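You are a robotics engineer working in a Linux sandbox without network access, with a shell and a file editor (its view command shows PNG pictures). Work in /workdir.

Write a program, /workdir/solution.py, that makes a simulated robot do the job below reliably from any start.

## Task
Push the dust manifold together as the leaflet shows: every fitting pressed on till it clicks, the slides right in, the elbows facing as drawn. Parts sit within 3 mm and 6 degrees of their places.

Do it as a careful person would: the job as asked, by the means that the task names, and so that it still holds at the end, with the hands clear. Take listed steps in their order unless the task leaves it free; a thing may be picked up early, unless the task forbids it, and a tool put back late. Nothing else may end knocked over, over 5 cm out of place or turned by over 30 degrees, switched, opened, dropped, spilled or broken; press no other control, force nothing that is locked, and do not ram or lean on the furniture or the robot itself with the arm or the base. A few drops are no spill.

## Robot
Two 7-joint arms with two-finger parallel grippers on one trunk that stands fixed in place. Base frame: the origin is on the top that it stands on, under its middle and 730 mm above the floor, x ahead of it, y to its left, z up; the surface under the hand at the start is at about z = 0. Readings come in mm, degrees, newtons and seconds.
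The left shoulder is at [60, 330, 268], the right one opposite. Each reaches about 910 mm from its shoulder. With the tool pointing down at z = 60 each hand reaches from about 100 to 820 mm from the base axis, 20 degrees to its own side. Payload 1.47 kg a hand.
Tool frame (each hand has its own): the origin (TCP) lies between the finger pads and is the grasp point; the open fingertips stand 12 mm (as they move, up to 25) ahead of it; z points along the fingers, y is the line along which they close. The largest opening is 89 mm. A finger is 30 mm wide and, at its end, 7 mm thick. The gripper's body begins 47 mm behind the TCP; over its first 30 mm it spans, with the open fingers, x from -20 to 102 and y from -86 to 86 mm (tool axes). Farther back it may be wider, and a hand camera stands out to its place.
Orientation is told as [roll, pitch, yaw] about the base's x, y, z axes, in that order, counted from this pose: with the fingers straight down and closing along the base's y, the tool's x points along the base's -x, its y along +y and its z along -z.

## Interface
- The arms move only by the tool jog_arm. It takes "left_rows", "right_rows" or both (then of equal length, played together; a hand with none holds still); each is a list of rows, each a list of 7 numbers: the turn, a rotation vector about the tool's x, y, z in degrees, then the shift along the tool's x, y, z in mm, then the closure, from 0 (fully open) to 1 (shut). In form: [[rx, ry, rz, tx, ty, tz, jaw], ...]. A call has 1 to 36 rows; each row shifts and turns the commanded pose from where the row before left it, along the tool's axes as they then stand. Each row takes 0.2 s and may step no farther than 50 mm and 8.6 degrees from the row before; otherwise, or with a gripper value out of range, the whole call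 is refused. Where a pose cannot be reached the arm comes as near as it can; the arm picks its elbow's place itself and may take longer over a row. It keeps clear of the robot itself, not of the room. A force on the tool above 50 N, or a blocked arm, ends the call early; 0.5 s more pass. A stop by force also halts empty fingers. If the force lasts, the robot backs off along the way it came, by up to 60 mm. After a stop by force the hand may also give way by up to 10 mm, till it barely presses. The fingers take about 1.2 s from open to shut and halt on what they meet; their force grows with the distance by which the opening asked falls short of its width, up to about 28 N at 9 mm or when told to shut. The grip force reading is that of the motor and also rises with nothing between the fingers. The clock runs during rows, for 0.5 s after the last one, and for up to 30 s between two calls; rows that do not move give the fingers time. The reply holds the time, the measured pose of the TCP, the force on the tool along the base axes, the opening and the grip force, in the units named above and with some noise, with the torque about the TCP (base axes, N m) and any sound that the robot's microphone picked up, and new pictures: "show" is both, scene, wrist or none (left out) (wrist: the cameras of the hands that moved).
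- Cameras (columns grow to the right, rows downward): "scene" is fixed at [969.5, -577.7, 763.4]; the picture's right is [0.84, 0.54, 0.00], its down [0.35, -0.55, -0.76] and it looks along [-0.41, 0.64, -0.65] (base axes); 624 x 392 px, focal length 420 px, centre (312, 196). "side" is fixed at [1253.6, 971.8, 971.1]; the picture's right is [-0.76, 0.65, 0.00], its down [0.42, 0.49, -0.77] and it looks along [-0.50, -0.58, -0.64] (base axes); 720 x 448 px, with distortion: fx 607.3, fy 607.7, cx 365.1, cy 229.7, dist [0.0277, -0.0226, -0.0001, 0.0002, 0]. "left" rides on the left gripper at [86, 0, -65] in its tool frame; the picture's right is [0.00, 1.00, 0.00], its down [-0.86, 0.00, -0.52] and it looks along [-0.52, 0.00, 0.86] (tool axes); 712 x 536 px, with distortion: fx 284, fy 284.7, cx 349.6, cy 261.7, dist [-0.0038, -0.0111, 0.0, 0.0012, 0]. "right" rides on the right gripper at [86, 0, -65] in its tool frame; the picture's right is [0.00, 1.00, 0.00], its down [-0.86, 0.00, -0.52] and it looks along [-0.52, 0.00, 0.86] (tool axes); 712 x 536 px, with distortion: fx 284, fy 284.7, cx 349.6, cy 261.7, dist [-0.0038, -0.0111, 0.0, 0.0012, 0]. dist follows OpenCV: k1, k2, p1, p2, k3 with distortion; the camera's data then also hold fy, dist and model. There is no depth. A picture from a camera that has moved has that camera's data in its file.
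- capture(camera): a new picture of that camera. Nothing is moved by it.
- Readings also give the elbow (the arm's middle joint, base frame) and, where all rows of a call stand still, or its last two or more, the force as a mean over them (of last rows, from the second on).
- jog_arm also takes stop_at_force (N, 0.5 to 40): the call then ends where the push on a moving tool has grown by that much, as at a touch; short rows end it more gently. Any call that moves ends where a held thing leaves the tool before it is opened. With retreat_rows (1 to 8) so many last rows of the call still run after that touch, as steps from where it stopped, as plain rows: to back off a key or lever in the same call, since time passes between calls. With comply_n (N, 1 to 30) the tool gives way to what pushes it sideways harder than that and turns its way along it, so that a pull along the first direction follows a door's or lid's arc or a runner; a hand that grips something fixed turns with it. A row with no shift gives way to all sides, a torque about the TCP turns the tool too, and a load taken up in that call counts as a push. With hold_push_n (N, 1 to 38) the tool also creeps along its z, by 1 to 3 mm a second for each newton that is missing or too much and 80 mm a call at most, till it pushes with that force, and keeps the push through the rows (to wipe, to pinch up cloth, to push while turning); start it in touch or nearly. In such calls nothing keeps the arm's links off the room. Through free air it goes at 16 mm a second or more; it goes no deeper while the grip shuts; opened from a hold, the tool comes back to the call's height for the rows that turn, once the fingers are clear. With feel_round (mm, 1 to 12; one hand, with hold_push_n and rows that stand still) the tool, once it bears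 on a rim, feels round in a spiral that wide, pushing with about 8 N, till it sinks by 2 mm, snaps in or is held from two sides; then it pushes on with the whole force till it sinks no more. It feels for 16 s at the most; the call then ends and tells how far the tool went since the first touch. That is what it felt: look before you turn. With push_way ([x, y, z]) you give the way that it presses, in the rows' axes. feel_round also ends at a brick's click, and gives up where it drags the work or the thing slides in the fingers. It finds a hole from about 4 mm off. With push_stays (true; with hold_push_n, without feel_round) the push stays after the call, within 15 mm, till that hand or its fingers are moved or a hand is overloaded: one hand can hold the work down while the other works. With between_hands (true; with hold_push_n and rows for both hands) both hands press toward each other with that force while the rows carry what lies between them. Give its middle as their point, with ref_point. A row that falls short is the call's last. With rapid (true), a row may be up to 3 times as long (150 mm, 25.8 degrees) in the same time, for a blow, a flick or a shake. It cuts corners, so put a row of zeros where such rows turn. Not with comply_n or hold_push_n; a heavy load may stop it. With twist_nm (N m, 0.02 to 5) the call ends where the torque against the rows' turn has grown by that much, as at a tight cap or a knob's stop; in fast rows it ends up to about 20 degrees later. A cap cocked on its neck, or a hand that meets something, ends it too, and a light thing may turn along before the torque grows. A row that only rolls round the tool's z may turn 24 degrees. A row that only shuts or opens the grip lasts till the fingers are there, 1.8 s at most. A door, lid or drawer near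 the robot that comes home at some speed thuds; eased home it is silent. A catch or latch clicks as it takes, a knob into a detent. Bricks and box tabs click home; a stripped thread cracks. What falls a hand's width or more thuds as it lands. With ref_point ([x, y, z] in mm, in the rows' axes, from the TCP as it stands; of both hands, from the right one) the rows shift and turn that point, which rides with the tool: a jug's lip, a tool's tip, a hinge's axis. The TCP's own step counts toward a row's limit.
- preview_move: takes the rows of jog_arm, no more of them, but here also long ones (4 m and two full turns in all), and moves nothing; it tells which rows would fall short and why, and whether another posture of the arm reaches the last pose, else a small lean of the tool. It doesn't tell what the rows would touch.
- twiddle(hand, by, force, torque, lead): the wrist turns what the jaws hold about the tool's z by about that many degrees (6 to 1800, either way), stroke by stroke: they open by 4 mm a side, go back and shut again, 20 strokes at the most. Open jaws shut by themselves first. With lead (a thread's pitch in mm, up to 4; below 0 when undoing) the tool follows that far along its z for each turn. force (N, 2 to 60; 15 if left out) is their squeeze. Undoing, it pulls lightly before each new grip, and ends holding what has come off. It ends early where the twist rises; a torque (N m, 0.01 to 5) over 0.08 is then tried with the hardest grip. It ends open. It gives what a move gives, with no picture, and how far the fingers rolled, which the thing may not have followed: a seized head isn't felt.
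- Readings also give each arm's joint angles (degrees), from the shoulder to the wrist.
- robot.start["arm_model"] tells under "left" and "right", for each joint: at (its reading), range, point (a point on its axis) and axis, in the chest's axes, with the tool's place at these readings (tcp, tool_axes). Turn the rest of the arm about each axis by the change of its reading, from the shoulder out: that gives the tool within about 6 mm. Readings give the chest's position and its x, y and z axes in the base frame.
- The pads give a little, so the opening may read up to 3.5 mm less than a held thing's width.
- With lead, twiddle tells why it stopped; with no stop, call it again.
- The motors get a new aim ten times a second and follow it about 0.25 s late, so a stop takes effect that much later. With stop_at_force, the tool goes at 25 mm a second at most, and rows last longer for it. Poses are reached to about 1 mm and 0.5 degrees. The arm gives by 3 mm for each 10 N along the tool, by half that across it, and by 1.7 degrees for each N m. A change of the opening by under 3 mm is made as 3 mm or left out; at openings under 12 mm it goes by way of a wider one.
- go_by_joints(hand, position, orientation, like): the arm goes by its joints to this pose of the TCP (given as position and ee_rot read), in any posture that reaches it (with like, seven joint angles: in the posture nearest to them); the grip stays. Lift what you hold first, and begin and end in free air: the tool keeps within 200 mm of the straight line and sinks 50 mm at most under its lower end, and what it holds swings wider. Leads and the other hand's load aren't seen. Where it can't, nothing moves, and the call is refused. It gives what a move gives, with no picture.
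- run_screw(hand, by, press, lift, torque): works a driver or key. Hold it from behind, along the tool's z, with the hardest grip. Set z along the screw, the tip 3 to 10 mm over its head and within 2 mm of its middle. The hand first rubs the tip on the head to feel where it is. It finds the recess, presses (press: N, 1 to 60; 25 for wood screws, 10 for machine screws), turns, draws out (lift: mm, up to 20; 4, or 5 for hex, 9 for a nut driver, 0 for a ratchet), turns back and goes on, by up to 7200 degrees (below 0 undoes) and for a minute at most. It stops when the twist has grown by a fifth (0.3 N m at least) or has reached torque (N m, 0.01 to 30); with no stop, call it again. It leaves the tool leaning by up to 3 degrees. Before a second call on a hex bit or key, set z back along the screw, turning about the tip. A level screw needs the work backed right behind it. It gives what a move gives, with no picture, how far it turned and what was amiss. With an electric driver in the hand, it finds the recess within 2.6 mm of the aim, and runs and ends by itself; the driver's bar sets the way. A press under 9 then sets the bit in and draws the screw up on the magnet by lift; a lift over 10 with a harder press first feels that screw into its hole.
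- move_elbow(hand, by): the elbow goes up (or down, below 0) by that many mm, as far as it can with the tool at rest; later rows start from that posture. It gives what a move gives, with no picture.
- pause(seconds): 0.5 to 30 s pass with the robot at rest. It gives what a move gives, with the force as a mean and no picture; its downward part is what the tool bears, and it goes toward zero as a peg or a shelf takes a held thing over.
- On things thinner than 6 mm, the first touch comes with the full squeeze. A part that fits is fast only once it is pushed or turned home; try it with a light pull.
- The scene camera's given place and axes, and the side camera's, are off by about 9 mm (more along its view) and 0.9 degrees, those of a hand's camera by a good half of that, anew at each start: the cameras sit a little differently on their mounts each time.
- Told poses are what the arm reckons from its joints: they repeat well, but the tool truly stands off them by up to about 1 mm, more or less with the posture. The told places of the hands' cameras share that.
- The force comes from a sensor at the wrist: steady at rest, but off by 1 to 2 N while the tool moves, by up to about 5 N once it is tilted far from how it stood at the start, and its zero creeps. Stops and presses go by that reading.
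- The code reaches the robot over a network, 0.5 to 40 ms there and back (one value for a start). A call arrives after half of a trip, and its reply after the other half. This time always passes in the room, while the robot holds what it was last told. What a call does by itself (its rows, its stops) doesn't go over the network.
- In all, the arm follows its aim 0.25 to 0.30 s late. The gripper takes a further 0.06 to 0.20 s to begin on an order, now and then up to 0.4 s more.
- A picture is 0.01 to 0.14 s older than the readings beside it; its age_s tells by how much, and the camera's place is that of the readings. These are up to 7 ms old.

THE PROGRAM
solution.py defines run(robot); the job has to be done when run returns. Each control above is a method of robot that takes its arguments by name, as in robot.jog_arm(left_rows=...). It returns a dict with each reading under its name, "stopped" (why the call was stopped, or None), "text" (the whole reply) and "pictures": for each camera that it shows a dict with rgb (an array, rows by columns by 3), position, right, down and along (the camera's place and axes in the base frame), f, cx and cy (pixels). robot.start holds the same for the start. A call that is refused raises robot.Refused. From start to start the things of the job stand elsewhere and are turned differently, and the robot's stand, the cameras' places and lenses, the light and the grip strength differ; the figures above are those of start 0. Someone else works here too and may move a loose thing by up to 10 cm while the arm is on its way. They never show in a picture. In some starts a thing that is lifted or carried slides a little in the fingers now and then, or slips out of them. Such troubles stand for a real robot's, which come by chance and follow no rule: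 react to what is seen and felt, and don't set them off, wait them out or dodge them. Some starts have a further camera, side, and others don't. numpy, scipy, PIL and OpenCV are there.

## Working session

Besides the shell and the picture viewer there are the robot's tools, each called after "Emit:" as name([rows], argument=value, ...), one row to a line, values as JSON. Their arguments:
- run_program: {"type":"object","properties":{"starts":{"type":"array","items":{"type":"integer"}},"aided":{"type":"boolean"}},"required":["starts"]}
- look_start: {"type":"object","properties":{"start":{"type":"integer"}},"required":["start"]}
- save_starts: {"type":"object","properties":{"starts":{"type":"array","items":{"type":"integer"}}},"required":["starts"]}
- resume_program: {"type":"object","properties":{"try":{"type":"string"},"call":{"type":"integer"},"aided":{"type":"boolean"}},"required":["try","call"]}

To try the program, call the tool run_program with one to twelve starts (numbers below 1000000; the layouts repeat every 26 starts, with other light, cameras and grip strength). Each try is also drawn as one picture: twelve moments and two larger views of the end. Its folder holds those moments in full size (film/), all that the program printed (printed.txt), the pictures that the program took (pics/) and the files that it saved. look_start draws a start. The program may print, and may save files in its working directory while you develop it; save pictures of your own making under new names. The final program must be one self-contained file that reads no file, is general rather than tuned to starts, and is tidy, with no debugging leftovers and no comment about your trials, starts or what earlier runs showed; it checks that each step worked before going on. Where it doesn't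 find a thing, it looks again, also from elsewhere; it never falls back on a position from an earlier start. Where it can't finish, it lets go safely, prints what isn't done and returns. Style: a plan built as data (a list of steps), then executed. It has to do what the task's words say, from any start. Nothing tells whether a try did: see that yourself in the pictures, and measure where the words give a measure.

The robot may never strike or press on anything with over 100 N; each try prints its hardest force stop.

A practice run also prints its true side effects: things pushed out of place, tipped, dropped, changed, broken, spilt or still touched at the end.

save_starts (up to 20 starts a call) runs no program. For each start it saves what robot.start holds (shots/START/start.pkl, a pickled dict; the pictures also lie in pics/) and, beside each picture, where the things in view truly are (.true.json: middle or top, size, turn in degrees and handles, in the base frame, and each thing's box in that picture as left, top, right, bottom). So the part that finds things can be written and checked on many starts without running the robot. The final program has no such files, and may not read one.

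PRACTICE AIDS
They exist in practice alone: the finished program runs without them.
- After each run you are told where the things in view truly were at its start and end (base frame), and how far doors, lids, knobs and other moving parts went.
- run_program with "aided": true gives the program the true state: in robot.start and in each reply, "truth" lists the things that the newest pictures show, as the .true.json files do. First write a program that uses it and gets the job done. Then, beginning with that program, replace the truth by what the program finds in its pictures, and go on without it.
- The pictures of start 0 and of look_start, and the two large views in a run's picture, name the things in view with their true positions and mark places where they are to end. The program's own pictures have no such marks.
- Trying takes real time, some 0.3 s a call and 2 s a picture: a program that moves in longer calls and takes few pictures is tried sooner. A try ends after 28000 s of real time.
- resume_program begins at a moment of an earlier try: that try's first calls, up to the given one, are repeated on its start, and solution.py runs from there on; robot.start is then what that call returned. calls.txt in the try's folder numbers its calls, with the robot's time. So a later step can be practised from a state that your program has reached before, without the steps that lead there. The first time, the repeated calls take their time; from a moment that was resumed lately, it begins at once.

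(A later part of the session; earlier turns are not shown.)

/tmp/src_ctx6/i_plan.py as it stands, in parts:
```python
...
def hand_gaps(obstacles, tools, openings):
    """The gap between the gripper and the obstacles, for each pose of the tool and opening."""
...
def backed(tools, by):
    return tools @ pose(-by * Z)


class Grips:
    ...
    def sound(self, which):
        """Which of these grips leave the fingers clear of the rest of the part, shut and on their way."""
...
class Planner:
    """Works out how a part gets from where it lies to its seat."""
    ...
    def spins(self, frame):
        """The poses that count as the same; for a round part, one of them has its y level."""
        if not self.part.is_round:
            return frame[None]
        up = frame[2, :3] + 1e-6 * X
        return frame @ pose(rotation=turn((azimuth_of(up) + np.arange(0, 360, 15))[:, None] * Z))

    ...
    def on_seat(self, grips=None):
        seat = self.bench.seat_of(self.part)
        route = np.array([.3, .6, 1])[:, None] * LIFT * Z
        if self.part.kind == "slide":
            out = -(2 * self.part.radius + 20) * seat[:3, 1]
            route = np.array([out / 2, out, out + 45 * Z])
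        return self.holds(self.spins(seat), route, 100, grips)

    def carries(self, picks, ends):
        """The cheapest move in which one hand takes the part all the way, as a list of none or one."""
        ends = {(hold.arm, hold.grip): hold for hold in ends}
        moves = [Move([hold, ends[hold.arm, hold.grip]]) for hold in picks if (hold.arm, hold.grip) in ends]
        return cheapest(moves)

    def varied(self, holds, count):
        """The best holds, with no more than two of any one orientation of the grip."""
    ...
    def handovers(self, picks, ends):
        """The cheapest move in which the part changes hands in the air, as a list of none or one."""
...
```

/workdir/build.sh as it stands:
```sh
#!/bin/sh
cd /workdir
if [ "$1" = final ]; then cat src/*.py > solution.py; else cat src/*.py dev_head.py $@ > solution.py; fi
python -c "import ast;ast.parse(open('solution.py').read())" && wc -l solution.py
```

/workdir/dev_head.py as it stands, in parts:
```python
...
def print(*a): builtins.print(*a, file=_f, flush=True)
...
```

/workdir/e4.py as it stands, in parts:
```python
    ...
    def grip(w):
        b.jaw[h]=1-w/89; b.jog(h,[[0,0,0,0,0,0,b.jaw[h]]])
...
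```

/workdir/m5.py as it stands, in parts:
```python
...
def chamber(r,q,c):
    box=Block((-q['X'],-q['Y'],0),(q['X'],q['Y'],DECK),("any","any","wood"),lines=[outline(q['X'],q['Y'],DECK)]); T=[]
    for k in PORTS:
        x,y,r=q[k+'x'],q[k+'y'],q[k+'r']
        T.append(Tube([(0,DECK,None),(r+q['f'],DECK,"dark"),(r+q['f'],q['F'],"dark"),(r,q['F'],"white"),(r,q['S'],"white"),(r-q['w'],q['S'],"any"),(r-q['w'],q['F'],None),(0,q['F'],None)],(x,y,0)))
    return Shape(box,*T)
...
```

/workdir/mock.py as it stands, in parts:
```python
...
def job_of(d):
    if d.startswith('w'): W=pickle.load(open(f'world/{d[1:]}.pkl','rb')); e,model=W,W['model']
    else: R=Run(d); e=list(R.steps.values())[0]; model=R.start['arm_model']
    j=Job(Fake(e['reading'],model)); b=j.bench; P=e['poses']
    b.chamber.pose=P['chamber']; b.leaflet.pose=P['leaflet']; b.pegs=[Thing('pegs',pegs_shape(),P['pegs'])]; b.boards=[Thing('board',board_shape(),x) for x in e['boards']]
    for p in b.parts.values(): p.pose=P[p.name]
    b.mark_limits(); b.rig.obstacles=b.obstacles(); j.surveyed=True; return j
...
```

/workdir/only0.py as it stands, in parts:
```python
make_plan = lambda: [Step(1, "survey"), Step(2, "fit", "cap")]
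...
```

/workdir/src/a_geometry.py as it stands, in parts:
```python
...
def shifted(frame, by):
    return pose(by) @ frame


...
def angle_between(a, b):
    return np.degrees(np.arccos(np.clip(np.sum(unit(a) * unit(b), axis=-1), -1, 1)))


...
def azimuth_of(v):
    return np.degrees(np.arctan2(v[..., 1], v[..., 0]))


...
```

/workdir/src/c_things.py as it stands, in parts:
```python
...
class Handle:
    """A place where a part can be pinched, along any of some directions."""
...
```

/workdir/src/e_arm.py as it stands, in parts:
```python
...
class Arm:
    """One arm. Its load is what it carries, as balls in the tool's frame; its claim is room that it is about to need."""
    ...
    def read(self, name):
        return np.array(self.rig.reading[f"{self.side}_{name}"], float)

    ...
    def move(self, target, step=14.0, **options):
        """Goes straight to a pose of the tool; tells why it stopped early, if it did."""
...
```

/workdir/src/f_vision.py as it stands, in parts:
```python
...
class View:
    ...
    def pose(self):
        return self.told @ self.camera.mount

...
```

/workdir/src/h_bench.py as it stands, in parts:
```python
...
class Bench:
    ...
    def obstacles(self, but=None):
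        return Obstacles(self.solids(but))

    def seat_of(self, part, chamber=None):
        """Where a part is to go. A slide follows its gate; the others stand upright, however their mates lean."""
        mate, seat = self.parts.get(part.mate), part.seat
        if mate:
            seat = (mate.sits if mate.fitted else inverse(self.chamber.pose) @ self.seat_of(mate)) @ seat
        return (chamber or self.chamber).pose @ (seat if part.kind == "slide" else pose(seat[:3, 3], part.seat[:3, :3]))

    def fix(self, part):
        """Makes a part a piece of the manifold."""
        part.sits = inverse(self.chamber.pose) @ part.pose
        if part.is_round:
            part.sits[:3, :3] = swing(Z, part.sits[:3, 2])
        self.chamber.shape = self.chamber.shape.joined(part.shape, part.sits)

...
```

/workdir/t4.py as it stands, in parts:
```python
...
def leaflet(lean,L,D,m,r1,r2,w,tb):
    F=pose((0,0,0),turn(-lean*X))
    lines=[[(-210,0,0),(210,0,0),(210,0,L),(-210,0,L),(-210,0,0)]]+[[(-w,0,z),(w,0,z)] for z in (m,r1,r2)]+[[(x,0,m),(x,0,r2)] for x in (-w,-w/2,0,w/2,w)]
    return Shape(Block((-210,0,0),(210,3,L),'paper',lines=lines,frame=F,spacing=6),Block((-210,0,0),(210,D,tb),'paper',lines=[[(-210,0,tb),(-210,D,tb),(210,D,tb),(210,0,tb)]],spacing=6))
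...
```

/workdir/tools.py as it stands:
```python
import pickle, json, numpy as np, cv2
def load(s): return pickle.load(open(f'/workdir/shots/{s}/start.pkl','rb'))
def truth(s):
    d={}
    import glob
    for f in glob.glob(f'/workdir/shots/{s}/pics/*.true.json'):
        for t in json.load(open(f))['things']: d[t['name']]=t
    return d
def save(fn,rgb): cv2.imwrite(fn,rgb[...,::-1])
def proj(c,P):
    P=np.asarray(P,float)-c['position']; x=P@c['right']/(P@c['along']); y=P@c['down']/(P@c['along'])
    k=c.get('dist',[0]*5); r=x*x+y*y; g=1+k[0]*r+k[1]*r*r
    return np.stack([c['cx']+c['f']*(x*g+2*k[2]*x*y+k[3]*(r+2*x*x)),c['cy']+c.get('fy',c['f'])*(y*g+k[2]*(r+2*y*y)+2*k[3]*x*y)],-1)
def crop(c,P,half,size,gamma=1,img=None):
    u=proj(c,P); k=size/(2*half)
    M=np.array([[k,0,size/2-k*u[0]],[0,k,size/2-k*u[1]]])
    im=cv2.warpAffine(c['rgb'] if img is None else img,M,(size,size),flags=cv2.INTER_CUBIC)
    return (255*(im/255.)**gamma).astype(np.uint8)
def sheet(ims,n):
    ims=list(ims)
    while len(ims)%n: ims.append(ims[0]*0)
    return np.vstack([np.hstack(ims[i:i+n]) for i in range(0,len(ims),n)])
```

```bash
cd /workdir && cat mock.py only0.py lg.py ov.sh; ls runs; for r in runs/021*; do echo $r; grep -E 'err|MISSING|HALT' $r/log.txt | cut -c1-110; done
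```

```text
# the whole plan on an ideal robot, from the state after a run's survey: mock.py [-v] run...
from dev import *
import sys,traceback
V='-v' in sys.argv
class Refused(Exception): pass
class Fake:
    Refused=Refused
    def __init__(s,reading,model):
        s.r=dict(reading,arm_model=model,text='',stopped=None,heard=None); s.start=s.r; s.K=links_of(s.r); s.calls=0; s.width={'left':0,'right':0}
        for h in s.K: s.put(h,np.array(s.r[h+'_joint angles']))
    def put(s,h,q):
        T=s.K[h].forward(q)[0]; s.r=dict(s.r); s.r[h+'_joint angles']=q; s.r[h+'_position']=T[:3,3]; s.r[h+'_ee_rot']=Rotation.from_matrix(T[:3,:3]@TOOL_DOWN).as_euler('xyz',True); s.r[h+'_wrist_force']=np.zeros(3)
    def go_by_joints(s,hand,position,orientation,like):
        s.calls+=1; T=pose(position,Rotation.from_euler('xyz',orientation,True).as_matrix()@TOOL_DOWN); s.put(hand,s.K[hand].solve(T[None],np.array([like]))[0][0]); return s.r
    def jog_arm(s,left_rows=None,right_rows=None,**k):
        s.calls+=1; h='left' if left_rows else 'right'; q=np.array(s.r[h+'_joint angles']); T=s.K[h].forward(q)[0]
        for row in left_rows or right_rows: T=T@pose(row[3:6],turn(row[:3]))
        s.put(h,s.K[h].solve(T[None],q[None],30)[0][0]); s.r[h+'_opening']=(1-row[6])*89 if row[6]<1 else s.width[h]; return s.r
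Rig.look=lambda s,c: 1
Bench.balanced=lambda s,v:[x for x in v if x]
def confirm(s,part):
    ahead = azimuth_of(part.middle - s.nearest_arms(part.middle)[0].linkage.shoulder); v=s.look_closely(part.middle,[ahead-55,ahead+55])
    if len(v)<2: say('views',len(v))
    return v
Bench.confirm=confirm; Bench.find_slot=lambda s,g,v:True
Bench.find_parts=lambda *a,**k:[]
Fitter.sighting=lambda s,a,e:e
_take=Fitter.take
def take(s,hold): s.rig.robot.width[hold.arm.side]=s.grips.widths[hold.grip]; return _take(s,hold)
Fitter.take=take
def check(s,*h):
    if h and not h[0]: say('NOHELPER')
    s.holder.load=balls_at(14*np.unique(np.round(carry(s.grasp,s.part.shape.cloud)/14),axis=0),11); return spun_like(s.held,s.bench.seat_of(s.part))
Fitter.check_grasp=check
def put(s,helper): s.holder.move(s.check_grasp(helper)@inverse(s.grasp)); s.rig.clicks=1; return s.holder.aim
Fitter.press_on=Fitter.slide_in=put
def finish(s,v):
    s.rig.obstacles=s.bench.obstacles(but=s.part)
    if not s.planner.presses(): say('NOPRESS')
    return s.is_started()
Fitter.finish=finish
_nm=Planner.next_move
def nm(s):
    t=time.time(); m=_nm(s); say((('%.1f '%m.cost+('' if m.seats else 'REST ')+' '.join('%s%.0f/%.0f'%(h.arm.side[0],s.grips.widths[h.grip],angle_between(h.tool[:3,2],-Z)) for h in m.holds)) if m else 'NONE'),quiet=bool(m and m.seats and len(m.holds)==2 and m.cost<7)); return m
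Planner.next_move=nm
_mr=Fitter.make_room
def mr(s): r=_mr(s); say('room',r); return r
Fitter.make_room=mr
_lg=Fitter.let_go
def lg(s): say('HALT',s.trouble,[f.name for f in traceback.extract_tb(sys.exc_info()[2])][1:3]); return _lg(s)
Fitter.let_go=lg
OUT=[]
def parts_of(a,q,others):
    tools,links=a.linkage.balls(q[None]); hand=carry_balls(tools,a.hand_balls()); mv=np.concatenate([links,hand],1)
    ap=np.linalg.norm(hand[:,:,None,:3]-links[:,None,9:17,:3],axis=-1)
    return dict(sh=a.rig.obstacles.gap(links[:,:3]),lk=a.rig.obstacles.gap(links[:,3:]),hd=a.rig.obstacles.gap(hand),room=a.rig.room.gap(mv[:,3:]),mast=gap_between(mv,mast_balls()),oth=gap_between(mv,others),col=gap_between(np.concatenate([links[:,-5:],hand],1),a.linkage.column),slf=(ap-hand[:,:,None,3]-links[:,None,9:17,3]).min((1,2)))
_way=Arm.way_to
def way(s,goal):
    try: return _way(s,goal)
    except Halt:
        if '-w' in sys.argv and not sys.argv.remove('-w'):
            print('NOWAY',s.side,s.posture.round(),goal.round(),s.linkage.forward(goal)[0][:3,3].round(),'other',s.other.posture.round())
            for k in np.linspace(0,1,9): print('   ',k,{n:round(float(x[0])) for n,x in parts_of(s,s.posture+(goal-s.posture)*k,s.other.balls()).items() if x[0]<25})
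        raise
Arm.way_to=way
def say(*a,quiet=False):
    if V or not quiet: OUT.append(' '.join(map(str,a)))
def job_of(d):
    if d.startswith('w'): W=pickle.load(open(f'world/{d[1:]}.pkl','rb')); e,model=W,W['model']
    else: R=Run(d); e=list(R.steps.values())[0]; model=R.start['arm_model']
    j=Job(Fake(e['reading'],model)); b=j.bench; P=e['poses']
    b.chamber.pose=P['chamber']; b.leaflet.pose=P['leaflet']; b.pegs=[Thing('pegs',pegs_shape(),P['pegs'])]; b.boards=[Thing('board',board_shape(),x) for x in e['boards']]
    for p in b.parts.values(): p.pose=P[p.name]
    b.mark_limits(); b.rig.obstacles=b.obstacles(); j.surveyed=True; return j
if __name__=='__main__':
  for d in [a for a in sys.argv[1:] if a[0]!='-']:
    d,*only=d.split(':'); j=job_of(d); t=time.time(); print('==',d,*[a.linkage.bounds[:,0].round() for a in j.rig.arms],flush=True)
    for step in make_plan()[1:]:
        p=j.bench.parts.get(step.part); OUT.clear()
        if p and p.pose is None: tr='missing'
        elif p and only and step.part.replace(' ','_') not in only: p.pose=j.bench.seat_of(p); j.bench.fix(p); continue
        else: tr=j.trouble_with(step)
        if tr and p: p.pose=j.bench.seat_of(p); j.bench.fix(p); j.bench.last_seen=[]
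        if OUT or tr: print(' ',step.part,'|',' ; '.join(OUT)[:400],('FAILED '+tr) if tr else '',flush=True)
    print('  calls',j.rig.robot.calls,'cpu %.0f'%(time.time()-t),flush=True)


make_plan = lambda: [Step(1, "survey"), Step(2, "fit", "cap")]
def _stop(self): pass
Fitter.fit = _stop
import sys,re
d,a,b=sys.argv[1],int(sys.argv[2]),int(sys.argv[3]); full=len(sys.argv)>4
import glob
L=open(glob.glob(f'/workdir/runs/*{d}/log.txt')[0]).read().split('\n')
for i,l in enumerate(L[a-1:b],a):
    s=l.strip()
    if s.startswith('>') and re.match(r'> (check_grasp|manifold_in|sighting|inspect|call_helper|next_move|find_slot)',s): continue
    if s.startswith('.') and not full and not re.search('STOP|heard',s): continue
    s=re.sub(r'stopped in row (\d+) \((left|right) hand\): ',r'r\1 ',s)
    s=re.sub(r'the force on the tool changed by as much as was asked; the commanded pose is now the measured (pose|one)','force',s)
    s=re.sub(r'the force on the tool changed by as much as was asked; the commanded pose now lies on the row.s line, as far along as the tool got','force',s)
    s=s.replace('; the commanded pose is now the measured one','')
    m=re.search(r'STOP (.{6,}?) ',s)
    if m and s.count(m.group(1))>1: s=s[:s.rindex(m.group(1))]
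    s=s.replace(', ',' ').replace('  ',' ')
    print(i,s[:int(sys.argv[5]) if len(sys.argv)>5 else 200])
#!/bin/sh
# overview of a run: only what went amiss
for d in /workdir/runs/$1*; do echo "== $(basename $d)"; python - "$d" <<'P'
import sys,re
cur=None; out=[]
for i,l in enumerate(open(sys.argv[1]+'/log.txt'),1):
    s=l.strip()
    if s.startswith('> fit '): cur=s[6:]; out.append([i,cur,[]]); continue
    if not out:
        if 'MISSING' in s or 'HALT' in s: print('  survey:',s[:90])
        m=re.match(r'(\w+ ?\w*) err \[(.*?)\]',s)
        if m and max(abs(float(x)) for x in m.group(2).split())>4: print('  survey:',s[:70])
        continue
    e=out[-1][2]
    if 'HALT' in s: e.append('%d HALT %s'%(i,re.sub(r' -?\d\.\d\d| nan','',s[8:])[:75]))
    elif s.startswith('< next_move'):
        t=re.sub(r' ?cpu.*','',s[12:].strip()); e.append(t)
    elif s.startswith(('> press_home','> push_on','> make_room','> tour')): e.append(s[2:])
    elif 'feel=' in s: e.append('feel')
    elif s.startswith('< confirm') and 'False' in s: e.append('%d unconfirmed'%i)
    elif s.startswith('< inspect'):
        m=re.search(r'([\d.]+|inf) mm ([\d.]+|inf) deg',s)
        if float(m.group(1))>1.8 or float(m.group(2))>2.5: e.append('%d insp %s/%s'%(i,*m.groups()))
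    elif re.search('STOP.*(50 N|above|blocked|exceed)',s): e.append('%d BIGFORCE'%i)
    elif s.startswith(('Not done','real','Traceback','The mani')): out.append([i,s[:110],['']])
for i,c,e in out:
    if len(e)>1 or (e and (e[0]=='' or not re.match(r'[0-6]\.\d [lr]\S+ [lr]\S+$',e[0]))): print(' ',i,c,'|',' ; '.join(e)[:int(sys.argv[2]) if len(sys.argv)>2 else 420])
P
done
003_start15
004_start15
005_start15
006_start21
007_start21
008_start21
010_start24
010_start9
011_start12
011_start17
011_start24
011_start9
012_start11
012_start22
012_start23
012_start25
012_start7
012_start9
013_start113
013_start121
013_start127
013_start128
014_start104
014_start119
015_start104
015_start119
016_start104
016_start113
016_start119
016_start128
017_start113
017_start128
018_start128
019_start105
019_start106
019_start107
019_start108
019_start109
019_start110
019_start111
019_start112
019_start113
019_start114
019_start115
019_start116
020_start132
020_start134
020_start135
020_start136
021_start137
021_start140
021_start141
021_start142
021_start143
runs/021_start137
      cap err [-0.7 -0.7 -1.2] tilt 2.1/0 yaw -0.0/-101.0
      adaptor err [-0.8 -1.2  0.4] tilt 99.6/100 yaw -30.1/-117.0
      red gate err [ 0.  -0.7 -0.4] tilt 0.1/0 yaw -97.1/83.0
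      red slide err [ 0.2 -0.1 -0.6] tilt 0.7/0 yaw 82.7/83.0
      large riser err [-0.7  0.5  0.4] tilt 92.7/93 yaw 83.7/-66.0
      large elbow err [-0.1  1.  -0.2] tilt 107.9/108 yaw -179.8/0.0
      yellow gate err [-0.1 -0.2 -0.5] tilt 18.8/19 yaw -133.4/-40.0
      yellow slide err [ 0.1 -1.3 -0.4] tilt 0.3/0 yaw -86.3/-86.0
      medium riser err [0.1 0.5 0.3] tilt 94.1/94 yaw -86.6/-62.0
      medium elbow err [-0.4  0.2  0.4] tilt 123.2/124 yaw 89.7/-32.0
      blue gate err [-0.2 -0.9 -0.7] tilt 0.6/0 yaw -160.8/-71.0
      blue slide err [-0.  -0.5 -0.8] tilt 0.8/0 yaw -104.1/-104.0
      small riser err [-0.2  1.1  0.5] tilt 95.1/95 yaw -4.5/-22.0
      small elbow err [ 0.1  0.7 -0.3] tilt 110.1/110 yaw -154.9/-154.0 cpu 67
runs/021_start140
      cap err [ 0.3 -1.6 -0.8] tilt 0.9/0 yaw 0.0/116.0
      adaptor err [ 0.6 -1.3  0.8] tilt 101.2/100 yaw 1.7/91.0
      red gate err [ 0.3 -1.9 -0.9] tilt 0.4/0 yaw 81.1/81.0
      red slide err [-96.8   1.7  10.4] tilt 179.0/0 yaw 81.2/-173.0
      large riser err [-1.2 -0.1  0. ] tilt 93.0/93 yaw 22.7/-171.0
      large elbow err [-1.5  0.1 -0.1] tilt 107.9/108 yaw -155.8/24.0
      yellow gate err [-0.6 -6.7 -2. ] tilt 1.1/0 yaw -18.2/163.0
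      yellow slide err [ 1.8 -1.7 -0.6] tilt 0.8/0 yaw -43.1/-43.0
      medium riser err [-1.2  0.4 -0.3] tilt 94.5/95 yaw -7.7/-96.0
      medium elbow err [ 0.  -0.6 -0.4] tilt 108.3/108 yaw -118.0/110.0
      blue gate err [ 1.  -1.3  0.3] tilt 2.5/0 yaw 4.0/5.0
      blue slide err [ 1.  -0.8 -0.7] tilt 12.4/12 yaw -145.6/-146.0
      small riser err [-0.6  0.1 -0.2] tilt 82.3/82 yaw 27.1/-96.0
      small elbow err [-0.8  0.4 -0.2] tilt 103.4/105 yaw 93.7/94.0 cpu 85
runs/021_start141
      cap err [-1.5  1.1 -0.8] tilt 0.8/0 yaw -0.0/25.0
      adaptor err [-1.8  0.9  0.2] tilt 99.6/100 yaw -12.7/79.0
      red gate err [-1.8  0.3 -0.5] tilt 0.4/0 yaw 86.7/87.0
      red slide err [-0.6 -0.  -0.5] tilt 0.0/0 yaw 86.4/87.0
      large riser err [-0.2 -0.6 -0. ] tilt 93.2/93 yaw 90.9/-89.0
      large elbow err [ 0.7 -0.3 -0.2] tilt 100.0/100 yaw -118.2/62.0
      yellow gate err [-1.2  0.8 -0.3] tilt 0.5/0 yaw 71.9/72.0
      yellow slide err [-1.7  0.4 -0.9] tilt 0.4/0 yaw 9.5/10.0
      medium riser err [ 0.  -0.2  0.4] tilt 93.9/94 yaw 17.2/-173.0
      medium elbow err [-0.6 -0.4 -0.3] tilt 103.0/104 yaw -85.7/-132.0
      blue gate err [-2.   0.6 -0.8] tilt 0.2/0 yaw 44.2/45.0
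      blue slide err [-1.5  0.4 -0.6] tilt 0.8/0 yaw -154.6/-154.0
      small riser err [0.4 0.3 0.7] tilt 94.6/95 yaw 103.5/98.0
      small elbow err [ 0.1 -0.   0.2] tilt 104.6/107 yaw -115.7/-116.0 cpu 62
runs/021_start142
      cap err [ 0.4  0.2 -0.9] tilt 1.4/0 yaw 0.0/90.0
      adaptor err [0.7 1.1 0.5] tilt 89.1/89 yaw -3.2/90.0
      red gate err [ 0.5 -0.2 -0.8] tilt 0.6/0 yaw -179.6/90.0
      red slide err [ 0.9  0.3 -0.8] tilt 0.3/0 yaw -4.5/-4.0
      large riser err [-0.7 -0.5  0.3] tilt 92.1/93 yaw -156.0/87.0
      large elbow err [-1.3 -1.3 -0.8] tilt 109.9/110 yaw -11.9/168.0
      yellow gate err [ 0.3  1.  -0.6] tilt 23.8/23 yaw -170.7/-171.0
      yellow slide err [ 1.   0.6 -0.9] tilt 0.6/0 yaw 38.9/40.0
      medium riser err [ 0.2 -0.6  0.7] tilt 93.4/94 yaw -76.0/100.0
      medium elbow err [-0.3 -0.7  0. ] tilt 108.5/108 yaw -106.8/121.0
      blue gate err [ 0.2  0.6 -0.8] tilt 0.3/0 yaw 82.5/172.0
      blue slide err [ 0.3  0.8 -0.8] tilt 0.8/0 yaw 174.9/175.0
      small riser err [-1.  -0.8 -1.3] tilt 94.9/95 yaw -1.6/172.0
      small elbow err [-0.9 -0.8 -0.3] tilt 125.0/126 yaw -38.2/-39.0 cpu 76
runs/021_start143
      cap err [-1.4  0.4 -0.8] tilt 1.2/0 yaw -0.0/-4.0
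      adaptor err [-1.7  0.7 -0. ] tilt 100.3/100 yaw 11.7/177.0
      red gate err [-1.4 -0.2 -0.5] tilt 0.4/0 yaw 107.1/17.0
      red slide err [-0.6  0.1 -0.1] tilt 0.6/0 yaw -157.0/-157.0
      large riser err [ 0.2 -0.4  0.7] tilt 100.7/100 yaw 12.6/155.0
      large elbow err [0.8 0.6 0.1] tilt 108.1/108 yaw -134.0/46.0
      yellow gate err [-1.3  0.2 -0.4] tilt 0.4/0 yaw -132.2/138.0
      yellow slide err [-1.3  0.5 -0.4] tilt 15.4/15 yaw 153.1/153.0
      medium riser err [0.1 0.7 0.6] tilt 93.8/94 yaw 20.5/-140.0
      medium elbow err [0.3 0.5 0.4] tilt 108.1/108 yaw -100.3/127.0
      blue gate err [-1.1  0.2 -0.5] tilt 0.2/0 yaw 1.3/1.0
      blue slide err [-1.5 -0.1 -0.3] tilt 0.3/0 yaw -151.2/-151.0
      small riser err [0.3 0.7 0.1] tilt 83.0/83 yaw 48.2/178.0
      small elbow err [1.1 0.2 0.5] tilt 105.1/105 yaw -73.7/-74.0 cpu 66
```

```bash
cd /workdir && export OMP_NUM_THREADS=1 OPENBLAS_NUM_THREADS=1 && ./build.sh && (timeout 560 python mock.py 016_start104 019_start105 019_start107 020_start134 020_start135 020_start136 021_start137 > /tmp/m1.txt 2>&1 & timeout 560 python mock.py 021_start140 021_start141 021_start142 021_start143 016_start119 013_start121 013_start127 > /tmp/m2.txt 2>&1; wait); cut -c1-200 /tmp/m1.txt /tmp/m2.txt
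```

```text
2481 solution.py
== 016_start104 [-37. 149.] [-150.  170.]
  small elbow | 5.2 l32/15 l32/67 r28/16 r28/21 
  medium elbow | 3.6 l39/3 l39/53 r35/52 r35/0 
  calls 345 cpu 39
== 019_start105 [-80. 147.] [-139.  170.]
  yellow slide | 6.9 REST r14/15 r14/15 ; NONE ; room False FAILED the hands find no way to take the yellow slide to its seat
  small elbow | 7.6 l32/17 l32/51 r28/62 r28/47 
  large elbow | 5.1 l47/27 l47/55 r43/35 r43/15 
  calls 350 cpu 32
== 019_start107 [-170.  160.] [  2. 169.]
  small riser | 4.1 r32/10 r32/54 l25/51 l25/0 
  small elbow | 3.8 l32/2 l32/52 r28/53 r28/0 
  medium elbow | 3.7 l39/2 l39/36 r35/71 r35/0 
  large elbow | 4.6 r47/18 r47/81 l43/74 l43/0 ; NOHELPER 
  calls 368 cpu 54
== 020_start134 [-169.  170.] [-137.  169.]
  yellow slide | 6.3 REST r16/12 r16/30 ; NONE ; room False FAILED the hands find no way to take the yellow slide to its seat
  small elbow | 6.6 l32/20 l32/38 r28/68 r28/47 
  medium elbow | 5.8 l35/12 l35/67 r39/81 r39/30 
  large elbow | 4.1 l47/9 l47/51 r43/56 r43/15 
  calls 352 cpu 34
== 020_start135 [-22. 170.] [-148.  169.]
  blue gate | 4.0 r41/3 r41/55 l25/66 l25/0 
  small riser | 3.7 l32/6 l32/68 r25/29 r25/15 
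  small elbow | 6.5 l32/14 l32/53 r28/47 r28/21 
  large elbow | 4.4 l47/6 l47/61 r47/56 r47/0 
  calls 362 cpu 38
== 020_start136 [-11. 169.] [  1. 169.]
  small riser | 4.6 r32/18 r32/64 l25/41 l25/15 
  medium elbow | 4.2 l39/13 l39/73 r35/62 r35/0 
  calls 358 cpu 45
== 021_start137 [-36. 170.] [-142.  170.]
  adaptor | NOHELPER 
  small riser | 4.6 l32/10 l32/51 r25/54 r25/15 ; NOPRESS 
  medium riser | NONE ; room False FAILED the hands find no way to take the medium riser to its seat
  large riser | NOHELPER 
  small elbow | 6.5 l32/13 l32/25 r28/60 r28/21 ; NOPRESS 
  medium elbow | 4.3 l39/11 l39/44 r35/76 r35/33 
  large elbow | 5.8 l47/19 l47/37 r43/76 r43/47 ; HALT the right arm finds no clear way ['hand_over', 'take'] ; 8.4 r47/5 r47/53 l47/52 l47/0 
  calls 374 cpu 37
== 021_start140 [-28. 170.] [-158.  169.]
  red gate | NONE ; room False FAILED the hands find no way to take the red gate to its seat
  blue slide | 10.1 REST r14/13 r14/15 ; NONE ; room False FAILED the hands find no way to take the blue slide to its seat
  red slide | 8.0 r44/1 r44/89 l14/91 l14/0 
  small elbow | 5.1 l32/14 l32/38 r28/54 r28/21 
  medium elbow | 3.9 l39/5 l39/43 r35/66 r35/15 
  calls 339 cpu 33
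== 021_start141 [-76. 170.] [-137.  170.]
  small elbow | 4.8 l32/13 l32/14 r28/78 r28/33 ; NOPRESS 
  medium elbow | 5.5 l35/20 l35/40 r39/58 r39/30 
  large elbow | NOHELPER 
  calls 346 cpu 27
== 021_start142 [ -7. 169.] [  0. 169.]
  small elbow | 8.8 l28/28 l28/71 r32/94 r32/15 
  medium elbow | 4.7 l39/20 l39/46 r35/46 r35/15 
  large elbow | 4.1 l47/13 l47/52 r43/63 r43/15 
  calls 345 cpu 31
== 021_start143 [-76. 169.] [-128.  170.]
  yellow slide | 6.0 REST r16/17 r16/30 ; NONE ; room False FAILED the hands find no way to take the yellow slide to its seat
  small riser | NOHELPER 
  medium riser | NOHELPER 
  medium elbow | 4.4 l39/5 l39/49 r35/65 r35/21 
  calls 323 cpu 37
== 016_start119 [-38. 149.] [-154.  170.]
  blue gate | 5.1 l41/27 l41/72 r41/77 r41/15 
  small riser | NONE ; room True 
  small elbow | 4.1 l32/0 l32/65 r28/30 r28/21 
  medium elbow | NONE ; room False FAILED the hands find no way to take the medium elbow to its seat
  calls 354 cpu 44
Traceback (most recent call last):
  File "/workdir/mock.py", line 77, in <module>
    d,*only=d.split(':'); j=job_of(d); t=time.time(); print('==',d,*[a.linkage.bounds[:,0].round() for a in j.rig.arms],flush=True)
                            ~~~~~~^^^
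  File "/workdir/mock.py", line 70, in job_of
    else: R=Run(d); e=list(R.steps.values())[0]; model=R.start['arm_model']
            ~~~^^^
  File "/workdir/dev.py", line 39, in __init__
    s.dir=glob.glob(f'/workdir/runs/*{d}')[0]; s.pics={}; s.steps={}; f=open(s.dir+'/states.pkl','rb')
                                                                        ~~~~^^^^^^^^^^^^^^^^^^^^^^^^^^
FileNotFoundError: [Errno 2] No such file or directory: '/workdir/runs/013_start121/states.pkl'
```

```bash
cd /workdir && export OMP_NUM_THREADS=1 OPENBLAS_NUM_THREADS=1 && python - <<'P'
s=open('mock.py').read()
s=s.replace("_nm=Planner.next_move","""def fa(s,shift,force,step=0): s.move(shifted(s.aim,shift*8/26)); return True
Arm.feel_along=fa
_nm=Planner.next_move""")
open('mock.py','w').write(s)
P
cat t23.py; ls world; cat > t30.py <<'P'
from mock import *
d,name=sys.argv[1],sys.argv[2].replace('_',' ')
j=job_of(d); b=j.bench
for step in make_plan()[1:]:
    if step.part==name: break
    p=b.parts[step.part]; p.pose=b.seat_of(p); b.fix(p)
p=b.parts[name]; pl=Planner(b,p)
picks=pl.picks(); seats=pl.on_seat()
print('part',p.middle,'seat',b.seat_of(p)[:3,3],'leaflet',b.leaflet.pose[:3,3],azimuth_of(b.leaflet.pose[:3,0]),'chamber',b.chamber.pose[:3,3],azimuth_of(b.chamber.pose[:3,0]))
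for n,h in (('picks',picks),('seats',seats)):
    print(n,Counter((x.arm.side,float(pl.grips.widths[x.grip])) for x in h), [round(x.cost,1) for x in h[:3]])
print([(o.name,round(float(np.linalg.norm(o.middle-p.middle)))) for o in b.loose if o is not p and np.linalg.norm(o.middle-p.middle)<110])
P
for a in "021_start137 medium_riser" "021_start140 red_gate" "016_start119 medium_elbow"; do python t30.py $a; done
```

```text
from t13 import *
import dev
def why(b,n):
    p=b.parts[n]; pl=Planner(b,p); print(n,p.middle, 'room',b.rig.room.wall,b.rig.room.ends, 'cols',carry(inverse(b.rig.room.frame),[a.linkage.shoulder for a in b.rig.arms])[:,:2].ravel())
    def show(t):
        h=pl.picks(); print('  ',t,Counter(x.arm.side for x in h),[(x.arm.side[0],round(x.cost,1),round(angle_between(x.tool[:3,2],-Z))) for x in h[:3]], h[0].posture.round() if h else '')
    show('all')
    r=b.rig.room; b.rig.room=Room(); show('no room'); b.rig.room=r
    f=Arm.leeway; Arm.leeway=lambda s,q: np.full(len(q),99.); show('no leeway'); Arm.leeway=f
    H=Linkage.HOUSINGS; Linkage.HOUSINGS=[52,52,52]+H[3:]; show('small shoulder'); Linkage.HOUSINGS=H[:3]+[52]*6; show('small elbow'); Linkage.HOUSINGS=H
    for a in b.rig.arms: print('  ',a.side,a.rests()[:,:2].astype(int).tolist())
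if __name__=='__main__':
  for s,n in (('9','adaptor'),('23','small elbow'),('24','yellow slide')):
    b=world(s)
    for m in ORDER[:ORDER.index(n)]:
        p=b.parts[m]; p.pose=b.seat_of(p); b.fix(p)
    why(b,n)
17.pkl
23.pkl
24.pkl
9.pkl
part [501.09 371.49  18.34] seat [499.05 292.65  92.  ] leaflet [318.45 290.14   0.75] 89.53440736426815 chamber [513.83 253.01   0.  ] -166.34483075208684
picks Counter() []
seats Counter({('left', 32.0): 156, ('right', 32.0): 91, ('left', 39.0): 1}) [np.float64(0.3), np.float64(0.3), np.float64(0.3)]
[]
part [ 535.26 -103.91   30.12] seat [502.06  29.11  63.  ] leaflet [310.29  59.62   0.75] 90.61161491767811 chamber [459.84 129.01   0.  ] 90.12577204653218
picks Counter() []
seats Counter({('right', 56.0): 215, ('left', 56.0): 211, ('right', 40.0): 107, ('left', 40.0): 105}) [np.float64(0.3), np.float64(0.3), np.float64(0.3)]
[('red slide', 11)]
part [504.72 349.13  26.46] seat [502.68 134.45 147.  ] leaflet [316.45  94.09   0.75] 88.6292269575438 chamber [460.69 129.39   0.  ] 90.0908804822721
picks Counter({('left', 39.0): 51, ('left', 50.5): 22, ('left', 35.0): 8, ('right', 50.5): 3, ('right', 39.0): 2}) [np.float64(0.7), np.float64(0.8), np.float64(0.8)]
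seats Counter({('left', 35.0): 365, ('right', 39.0): 338, ('right', 35.0): 316, ('left', 39.0): 297, ('left', 50.5): 98, ('right', 50.5): 60}) [np.float64(0.8), np.float64(0.8), np.float64(0.9)]
[]
```

```bash
cd /workdir && ls shots/7 shots/7/pics; python - <<'P'
from PIL import Image
import glob
ims=[Image.open(f'/workdir/shots/{n}/pics/000_scene.png').resize((936,588),Image.LANCZOS) for n in (7,15)]
W=Image.new('RGB',(936*2,588))
for i,m in enumerate(ims): W.paste(m,(936*i,0))
W.save('/workdir/v/a.png')
P
cat dev.py | head -80; cat show.py
```

```text
shots/7:
pics
start.pkl

shots/7/pics:
000_left.json
000_left.png
000_left.true.json
000_right.json
000_right.png
000_right.true.json
000_scene.json
000_scene.png
000_scene.true.json
000_side.json
000_side.png
000_side.true.json
from tools import *
import time, glob, os
for _f in sorted(glob.glob('/workdir/src/*.py')): exec(compile(open(_f).read(),_f,'exec'))
np.set_printoptions(precision=2,suppress=True,linewidth=200)
def Cam(n='x'): return Camera(n)
def links_of(S): return {h:Linkage(S['arm_model'][h],pose(S['chest position'],np.transpose(S['chest axes']))) for h in('left','right')}
def robot_balls(K,r):
    out=[mast_balls()]
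    for h,k in K.items():
        T,B=k.balls(np.array(r[h+'_joint angles'])); T=pose(r[h+'_position'],Rotation.from_euler('xyz',r[h+'_ee_rot'],True).as_matrix()@TOOL_DOWN)
        out+=[k.column,B,carry_balls(T,gripper_balls(np.clip(r[h+'_opening'],0,89)))]
    return np.vstack(out)
def overlay(things,v,at=None,half=None,size=500,gamma=.8,others=(),r=1):
    if at is None: c0=v.size/2; k=size/v.size[0]; sz=(size,int(size*.753))
    else: c0=v.project(at); k=size/(2*half*v.scale_at(at)); sz=(size,size)
    o=np.array(sz)/2
    im=cv2.warpAffine(v.picture['rgb'],np.array([[k,0,o[0]-k*c0[0]],[0,k,o[1]-k*c0[1]]]),sz,flags=cv2.INTER_CUBIC)
    im=(255*(im/255.)**gamma).astype(np.uint8)
    for t in things:
        if t.pose is None: continue
        P=carry(t.pose,t.shape.edges(carry(inverse(t.pose),v.eye),3000)[0]); P=P[v.sees(P,[x for x in others if x is not t])]
        for u in (v.project(P)-c0)*k+o: cv2.circle(im,tuple(np.round(u).astype(int).tolist()),r,(0,255,0),-1)
    return im
def loadrun(d):
    S,LOG,T=pickle.load(open(f'/workdir/runs/{d}/log.pkl','rb')); K=links_of(S); C={n:Cam(n) for n in('left','right','scene','side')}
    V=[]
    for e in LOG:
        v=View(e['pic'],C[e['side']],robot_balls(K,e['reading'])); v.tag=e['tag']; v.reading=e['reading']; V.append(v)
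    return S,V,T,C
class FakeRig: pass
def bench_of(d):
    S,V,T,C=loadrun(d); b=Bench(FakeRig()); R=[v for v in V if v.tag=='round']
    b.find_large_things(R[:-1],R[-1])
    return b,S,[v for v in V if v.camera.name!='scene'],T,C
def tname(p):
    return {'cap':'green blanking cap','adaptor':'vacuum hose adaptor','gate':p.colour+' blast gate','slide':p.colour+' gate slide','riser':p.name+' pipe','elbow':p.name.replace('elbow','pipe elbow')}[p.kind]
class Run:
    def __init__(s,d):
        s.dir=glob.glob(f'/workdir/runs/*{d}')[0]; s.pics={}; s.steps={}; f=open(s.dir+'/states.pkl','rb')
        while True:
            try: e=pickle.load(f)
            except Exception: break
            if e['kind']=='start': s.start=e['start']
            elif e['kind']=='pic': s.pics[e['n']]=e
            else: s.steps.setdefault(e['step'],e)
        s.K=links_of(s.start); s.files=sorted((x for x in glob.glob(s.dir+'/pics/*.png') if not x.split('/')[-1].startswith('000')),key=lambda x:int(x.split('/')[-1].split('_')[0])); s.C={n:Camera(n) for n in('left','right','scene')}
    def view(s,n):
        e=s.pics[n]; c=s.C[e['side']]
        if e['side'] in e['cams']: c.mount,c.cast=e['cams'][e['side']]
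        rgb=cv2.imread(s.files[n-1])[...,::-1].copy()
        return View(dict(e['pic'],rgb=rgb),c,robot_balls(s.K,e['reading']))
    def bench(s,n):
        e=s.pics[n] if n in s.pics else s.steps[n]
        class R: start=e['reading']|{'arm_model':s.start['arm_model']}
        b=Bench(Rig(R)); P=e['poses']; b.chamber.pose=P['chamber']; b.leaflet.pose=P['leaflet']; b.pegs=[Thing('pegs',pegs_shape(),P['pegs'])] if 'pegs' in P else []
        b.boards=[Thing('board',board_shape(),x) for x in e['boards']]
        for p in b.parts.values():
            p.pose=P[p.name]
            if p.name in e['fitted']:
                p.sits=e['fitted'][p.name] if isinstance(e['fitted'],dict) else inverse(b.chamber.pose)@b.seat_of(p); b.chamber.shape=b.chamber.shape.joined(p.shape,p.sits)
        b.held=None; b.rig.room=b.room()
        if e['holder']: b.held=replace(b.parts[e['part']],pose=[a for a in b.rig.arms if a.side==e['holder']][0].tool@e['grasp'])
        b.part=b.held or (b.parts[e['part']] if e['part'] else None)
        return b
from dev import *
import sys
# show.py run half pic[:x] ...   overlay of the current part (x: none)
R=Run(sys.argv[1]); half=float(sys.argv[2]); ims=[]
for a in sys.argv[3:]:
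    n=int(a.split(':')[0]); m=a.split(':')[1] if ':' in a else ''
    v=R.view(n); b=R.bench(n); p=b.part
    if len(a.split(':'))>2: p=b.parts[a.split(':')[2].replace('_',' ')]
    if 'n' in m:
        e=R.pics[n+1]
        if b.held: p.pose=[a for a in b.rig.arms if a.side==R.pics[n]['holder']][0].tool@e['grasp']
        else: p.pose=e['poses'][p.name]
        b.chamber.pose=e['poses']['chamber']
    th=[] if 'x' in m else [p]+([b.chamber] if 'c' in m else [])
    im=overlay(th,v,p.middle if half else None,half,size=520 if half else 712,gamma=.7,others=[b.chamber,p],r=0 if not half else 1)
    cv2.putText(im,str(n),(5,20),0,.6,(255,0,0),2); ims.append(im)
k=3 if half else 2
while len(ims)%k and len(ims)>k: ims.append(0*ims[0])
cv2.imwrite('/workdir/v/show.png',np.vstack([np.hstack(ims[i:i+k]) for i in range(0,len(ims),k)])[...,::-1])
```

View /workdir/v/a.png

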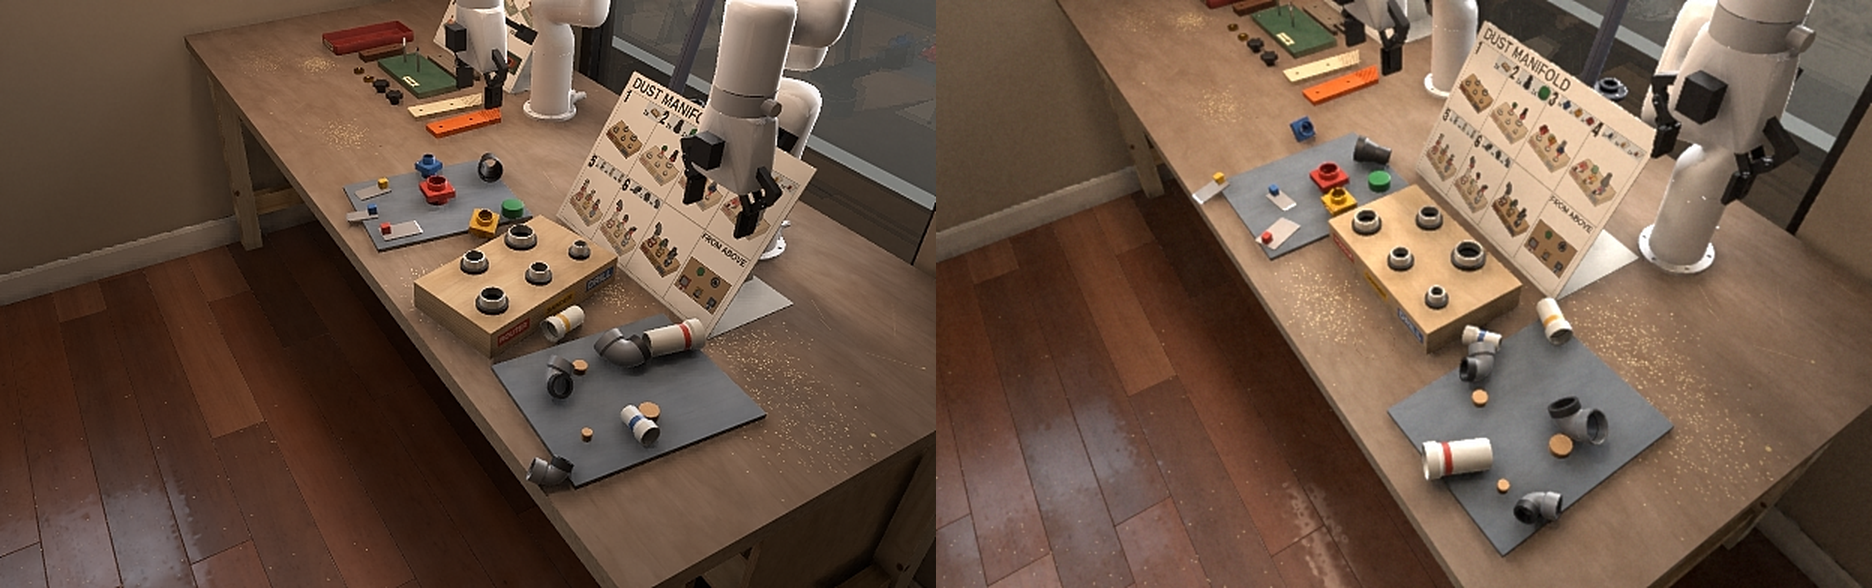

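```bash
cd /workdir && export OMP_NUM_THREADS=1 OPENBLAS_NUM_THREADS=1 && cat > t31.py <<'P'
from mock import *
import dev
def setup(d,name):
    j=job_of(d); b=j.bench
    for step in make_plan()[1:]:
        if step.part==name: break
        p=b.parts[step.part]; p.pose=b.seat_of(p); b.fix(p)
    return b,b.parts[name]
if __name__=='__main__':
  b,p=setup('021_start137','medium riser')
  p.handles=p.handles+[Handle(69/2*Z,69,[Z],2)]
  pl=Planner(b,p); b.rig.obstacles=b.obstacles(but=p); G=pl.grips
  poses=pl.spins(p.pose); at,grip=(i.ravel() for i in np.meshgrid(np.arange(len(poses)),np.arange(len(G.costs))))
  tools=poses[at]@G.tools[grip]; k=angle_between(tools[:,:3,2],-Z)<65; k[k]=G.sound(grip[k]); tools,grip=tools[k],grip[k]
  for play in (11,7,4):
    g=np.min([hand_gaps(b.rig.obstacles,backed(tools,bk),G.widths[grip]+play) for bk in (0,30,65)],0)
    print(play,{float(w):(round(g[G.widths[grip]==w].max(),1),round(angle_between(tools[G.widths[grip]==w][g[G.widths[grip]==w].argmax(),:3,2],-Z))) for w in np.unique(G.widths[grip])})
  b,p=setup('016_start119','medium elbow'); pl=Planner(b,p); picks=pl.picks(); seats=pl.on_seat()
  print(len(pl.carries(picks,seats)))
  mt=Planner.meeting
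  def m(s,a,c,sp):
      r=mt(s,a,c,sp); print('meeting',a.arm.side,pl.grips.widths[a.grip],pl.grips.tools[a.grip][:3,2],pl.grips.widths[c.grip],pl.grips.tools[c.grip][:3,2],bool(r)); return r
  Planner.meeting=m
  print(pl.handovers(picks,seats), p.pose)
  for arm in b.rig.arms:
    print([(float(pl.grips.widths[h.grip]),pl.grips.tools[h.grip][:3,2].round(1).tolist()) for h in pl.varied([h for h in picks if h.arm is arm],70)][:12])
P
python t31.py
```

```text
11 {32.0: (np.float64(-1.2), 30), 39.0: (np.float64(-1.7), 30), 69.0: (np.float64(7.0), 30)}
7 {32.0: (np.float64(-0.5), 30), 39.0: (np.float64(-1.5), 30), 69.0: (np.float64(7.0), 30)}
4 {32.0: (np.float64(-0.0), 30), 39.0: (np.float64(-1.0), 38), 69.0: (np.float64(7.0), 30)}
0
meeting left 39.0 [-0.48  0.84  0.26] 35.0 [-0.    0.26 -0.97] True
meeting left 39.0 [-0.48  0.84  0.26] 35.0 [ 0.26  0.25 -0.93] True
meeting left 39.0 [-0.26  0.97  0.  ] 35.0 [ 0.26  0.   -0.97] True
[Move(holds=[Hold(arm=<dev.Arm object at 0x7f4595f3e490>, grip=np.int64(1159), at=array([[  0.86,   0.13,   0.5 , 485.86],
       [ -0.41,  -0.42,   0.81, 328.99],
       [  0.31,  -0.9 ,  -0.31,  33.35],
       [  0.  ,   0.  ,   0.  ,   1.  ]]), tool=array([[ -0.57,  -0.8 ,  -0.18, 489.16],
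       [ -0.82,   0.57,   0.05, 329.73],
       [  0.06,   0.18,  -0.98,  45.93],
       [  0.  ,   0.  ,   0.  ,   1.  ]]), route=array([[ 0.,  0., 35.],
       [ 0.,  0., 70.]]), posture=array([   0.79,   16.79,    0.39,  127.13,   -4.03,   46.57, -120.61]), empty_posture=array([   0.97,   11.3 ,    0.75,  122.11,   -3.41,   57.09, -120.99]), full_posture=array([   0.7 ,    8.7 ,    0.63,  124.43,   -3.42,   57.35, -121.38]), cost=np.float64(0.6986420253863272)), Hold(arm=<dev.Arm object at 0x7f4595f3e490>, grip=np.int64(1159), at=array([[ -0.65,  -0.41,  -0.64, 483.35],
       [  0.74,  -0.15,  -0.65, 143.26],
       [  0.17,  -0.9 ,   0.41, 187.7 ],
       [  0.  ,   0.  ,   0.  ,   1.  ]]), tool=array([[  0.61,   0.77,  -0.2 , 484.88],
       [  0.5 ,  -0.57,  -0.66, 150.86],
       [ -0.62,   0.3 ,  -0.73, 198.17],
       [  0.  ,   0.  ,   0.  ,   1.  ]]), route=None, posture=array([ -9.18,   6.91,  13.89, 120.58,  43.48,  70.33,  30.08]), empty_posture=array([-12.58,   5.77,  11.04, 113.8 ,  40.19,  79.93,  31.34]), full_posture=array([ -9.18,   6.91,  13.89, 120.58,  43.48,  70.33,  30.08]), cost=np.float64(1.2074397624148163)), Hold(arm=<dev.Arm object at 0x7f459622eea0>, grip=np.int64(8039), at=array([[ -0.65,  -0.41,  -0.64, 483.35],
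       [  0.74,  -0.15,  -0.65, 143.26],
       [  0.17,  -0.9 ,   0.41, 187.7 ],
       [  0.  ,   0.  ,   0.  ,   1.  ]]), tool=array([[ -0.76,   0.57,   0.33, 437.49],
       [  0.57,   0.32,   0.76, 124.6 ],
       [  0.33,   0.76,  -0.56, 216.56],
       [  0.  ,   0.  ,   0.  ,   1.  ]]), route=None, posture=array([ 33.62,  15.47,  -0.12, 128.28, -63.28, -30.61, -27.18]), empty_posture=array([ 28.35,   4.66,  -0.48, 133.58, -78.13, -32.14, -14.93]), full_posture=array([ 33.62,  15.47,  -0.12, 128.28, -63.28, -30.61, -27.18]), cost=0), Hold(arm=<dev.Arm object at 0x7f459622eea0>, grip=np.int64(8039), at=array([[  1.  ,  -0.  ,  -0.  , 502.68],
       [  0.  ,   1.  ,   0.  , 134.45],
       [  0.  ,  -0.  ,   1.  , 147.  ],
       [  0.  ,   0.  ,   0.  ,   1.  ]]), tool=array([[  0.97,   0.  ,   0.26, 523.47],
       [ -0.07,  -0.97,   0.25, 130.4 ],
       [  0.25,  -0.26,  -0.93, 200.25],
       [  0.  ,   0.  ,   0.  ,   1.  ]]), route=array([[ 0.,  0., 21.],
       [ 0.,  0., 42.],
       [ 0.,  0., 70.]]), posture=array([39.15, 22.91,  6.5 , 98.98, -4.44, 37.25, 49.6 ]), empty_posture=array([38.42, 15.21,  7.2 , 99.68, -3.12, 44.2 , 48.75]), full_posture=array([38.91, 19.51,  7.  , 92.15, -3.59, 47.46, 48.91]), cost=np.float64(1.1601518645572273))], extra=np.float64(1.0), seats=True)] [[  0.86   0.13   0.5  485.86]
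 [ -0.41  -0.42   0.81 328.99]
 [  0.31  -0.9   -0.31  33.35]
 [  0.     0.     0.     1.  ]]
[(39.0, [-0.5, 0.8, 0.3]), (39.0, [-0.3, 1.0, 0.0]), (39.0, [-0.3, 1.0, 0.0]), (39.0, [-0.5, 0.8, 0.3]), (39.0, [-0.5, 0.9, 0.0]), (39.0, [-0.3, 1.0, 0.0]), (39.0, [-0.2, 0.9, 0.3]), (39.0, [-0.5, 0.8, 0.3]), (39.0, [-0.3, 0.9, -0.3]), (39.0, [-0.3, 0.9, -0.3]), (39.0, [-0.5, 0.8, -0.3]), (39.0, [-0.5, 0.8, -0.3])]
[(39.0, [0.0, 0.7, 0.7]), (50.5, [0.0, 0.7, 0.7]), (50.5, [0.0, 0.7, 0.7]), (39.0, [0.2, 0.7, 0.7])]
```

```bash
cd /workdir && cat ed.py; python - <<'P'
from PIL import Image
ims=[Image.open(f'/workdir/shots/{n}/pics/000_scene.png').resize((842,529),Image.LANCZOS) for n in (23,24)]
W=Image.new('RGB',(842*2,529))
for i,m in enumerate(ims): W.paste(m,(842*i,0))
W.save('/workdir/v/a.png')
P
```

```text
def sub(path, old, new, count=1):
    path='/workdir/src/'+path if '/' not in path else path
    s=open(path).read(); assert old in s, (path, old); open(path,'w').write(s.replace(old,new,count))
def cut(path, start, end, new):
    path='/workdir/src/'+path if '/' not in path else path
    s=open(path).read(); i=s.index(start); j=s.index(end,i) if end else len(s); open(path,'w').write(s[:i]+new+s[j:])
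```

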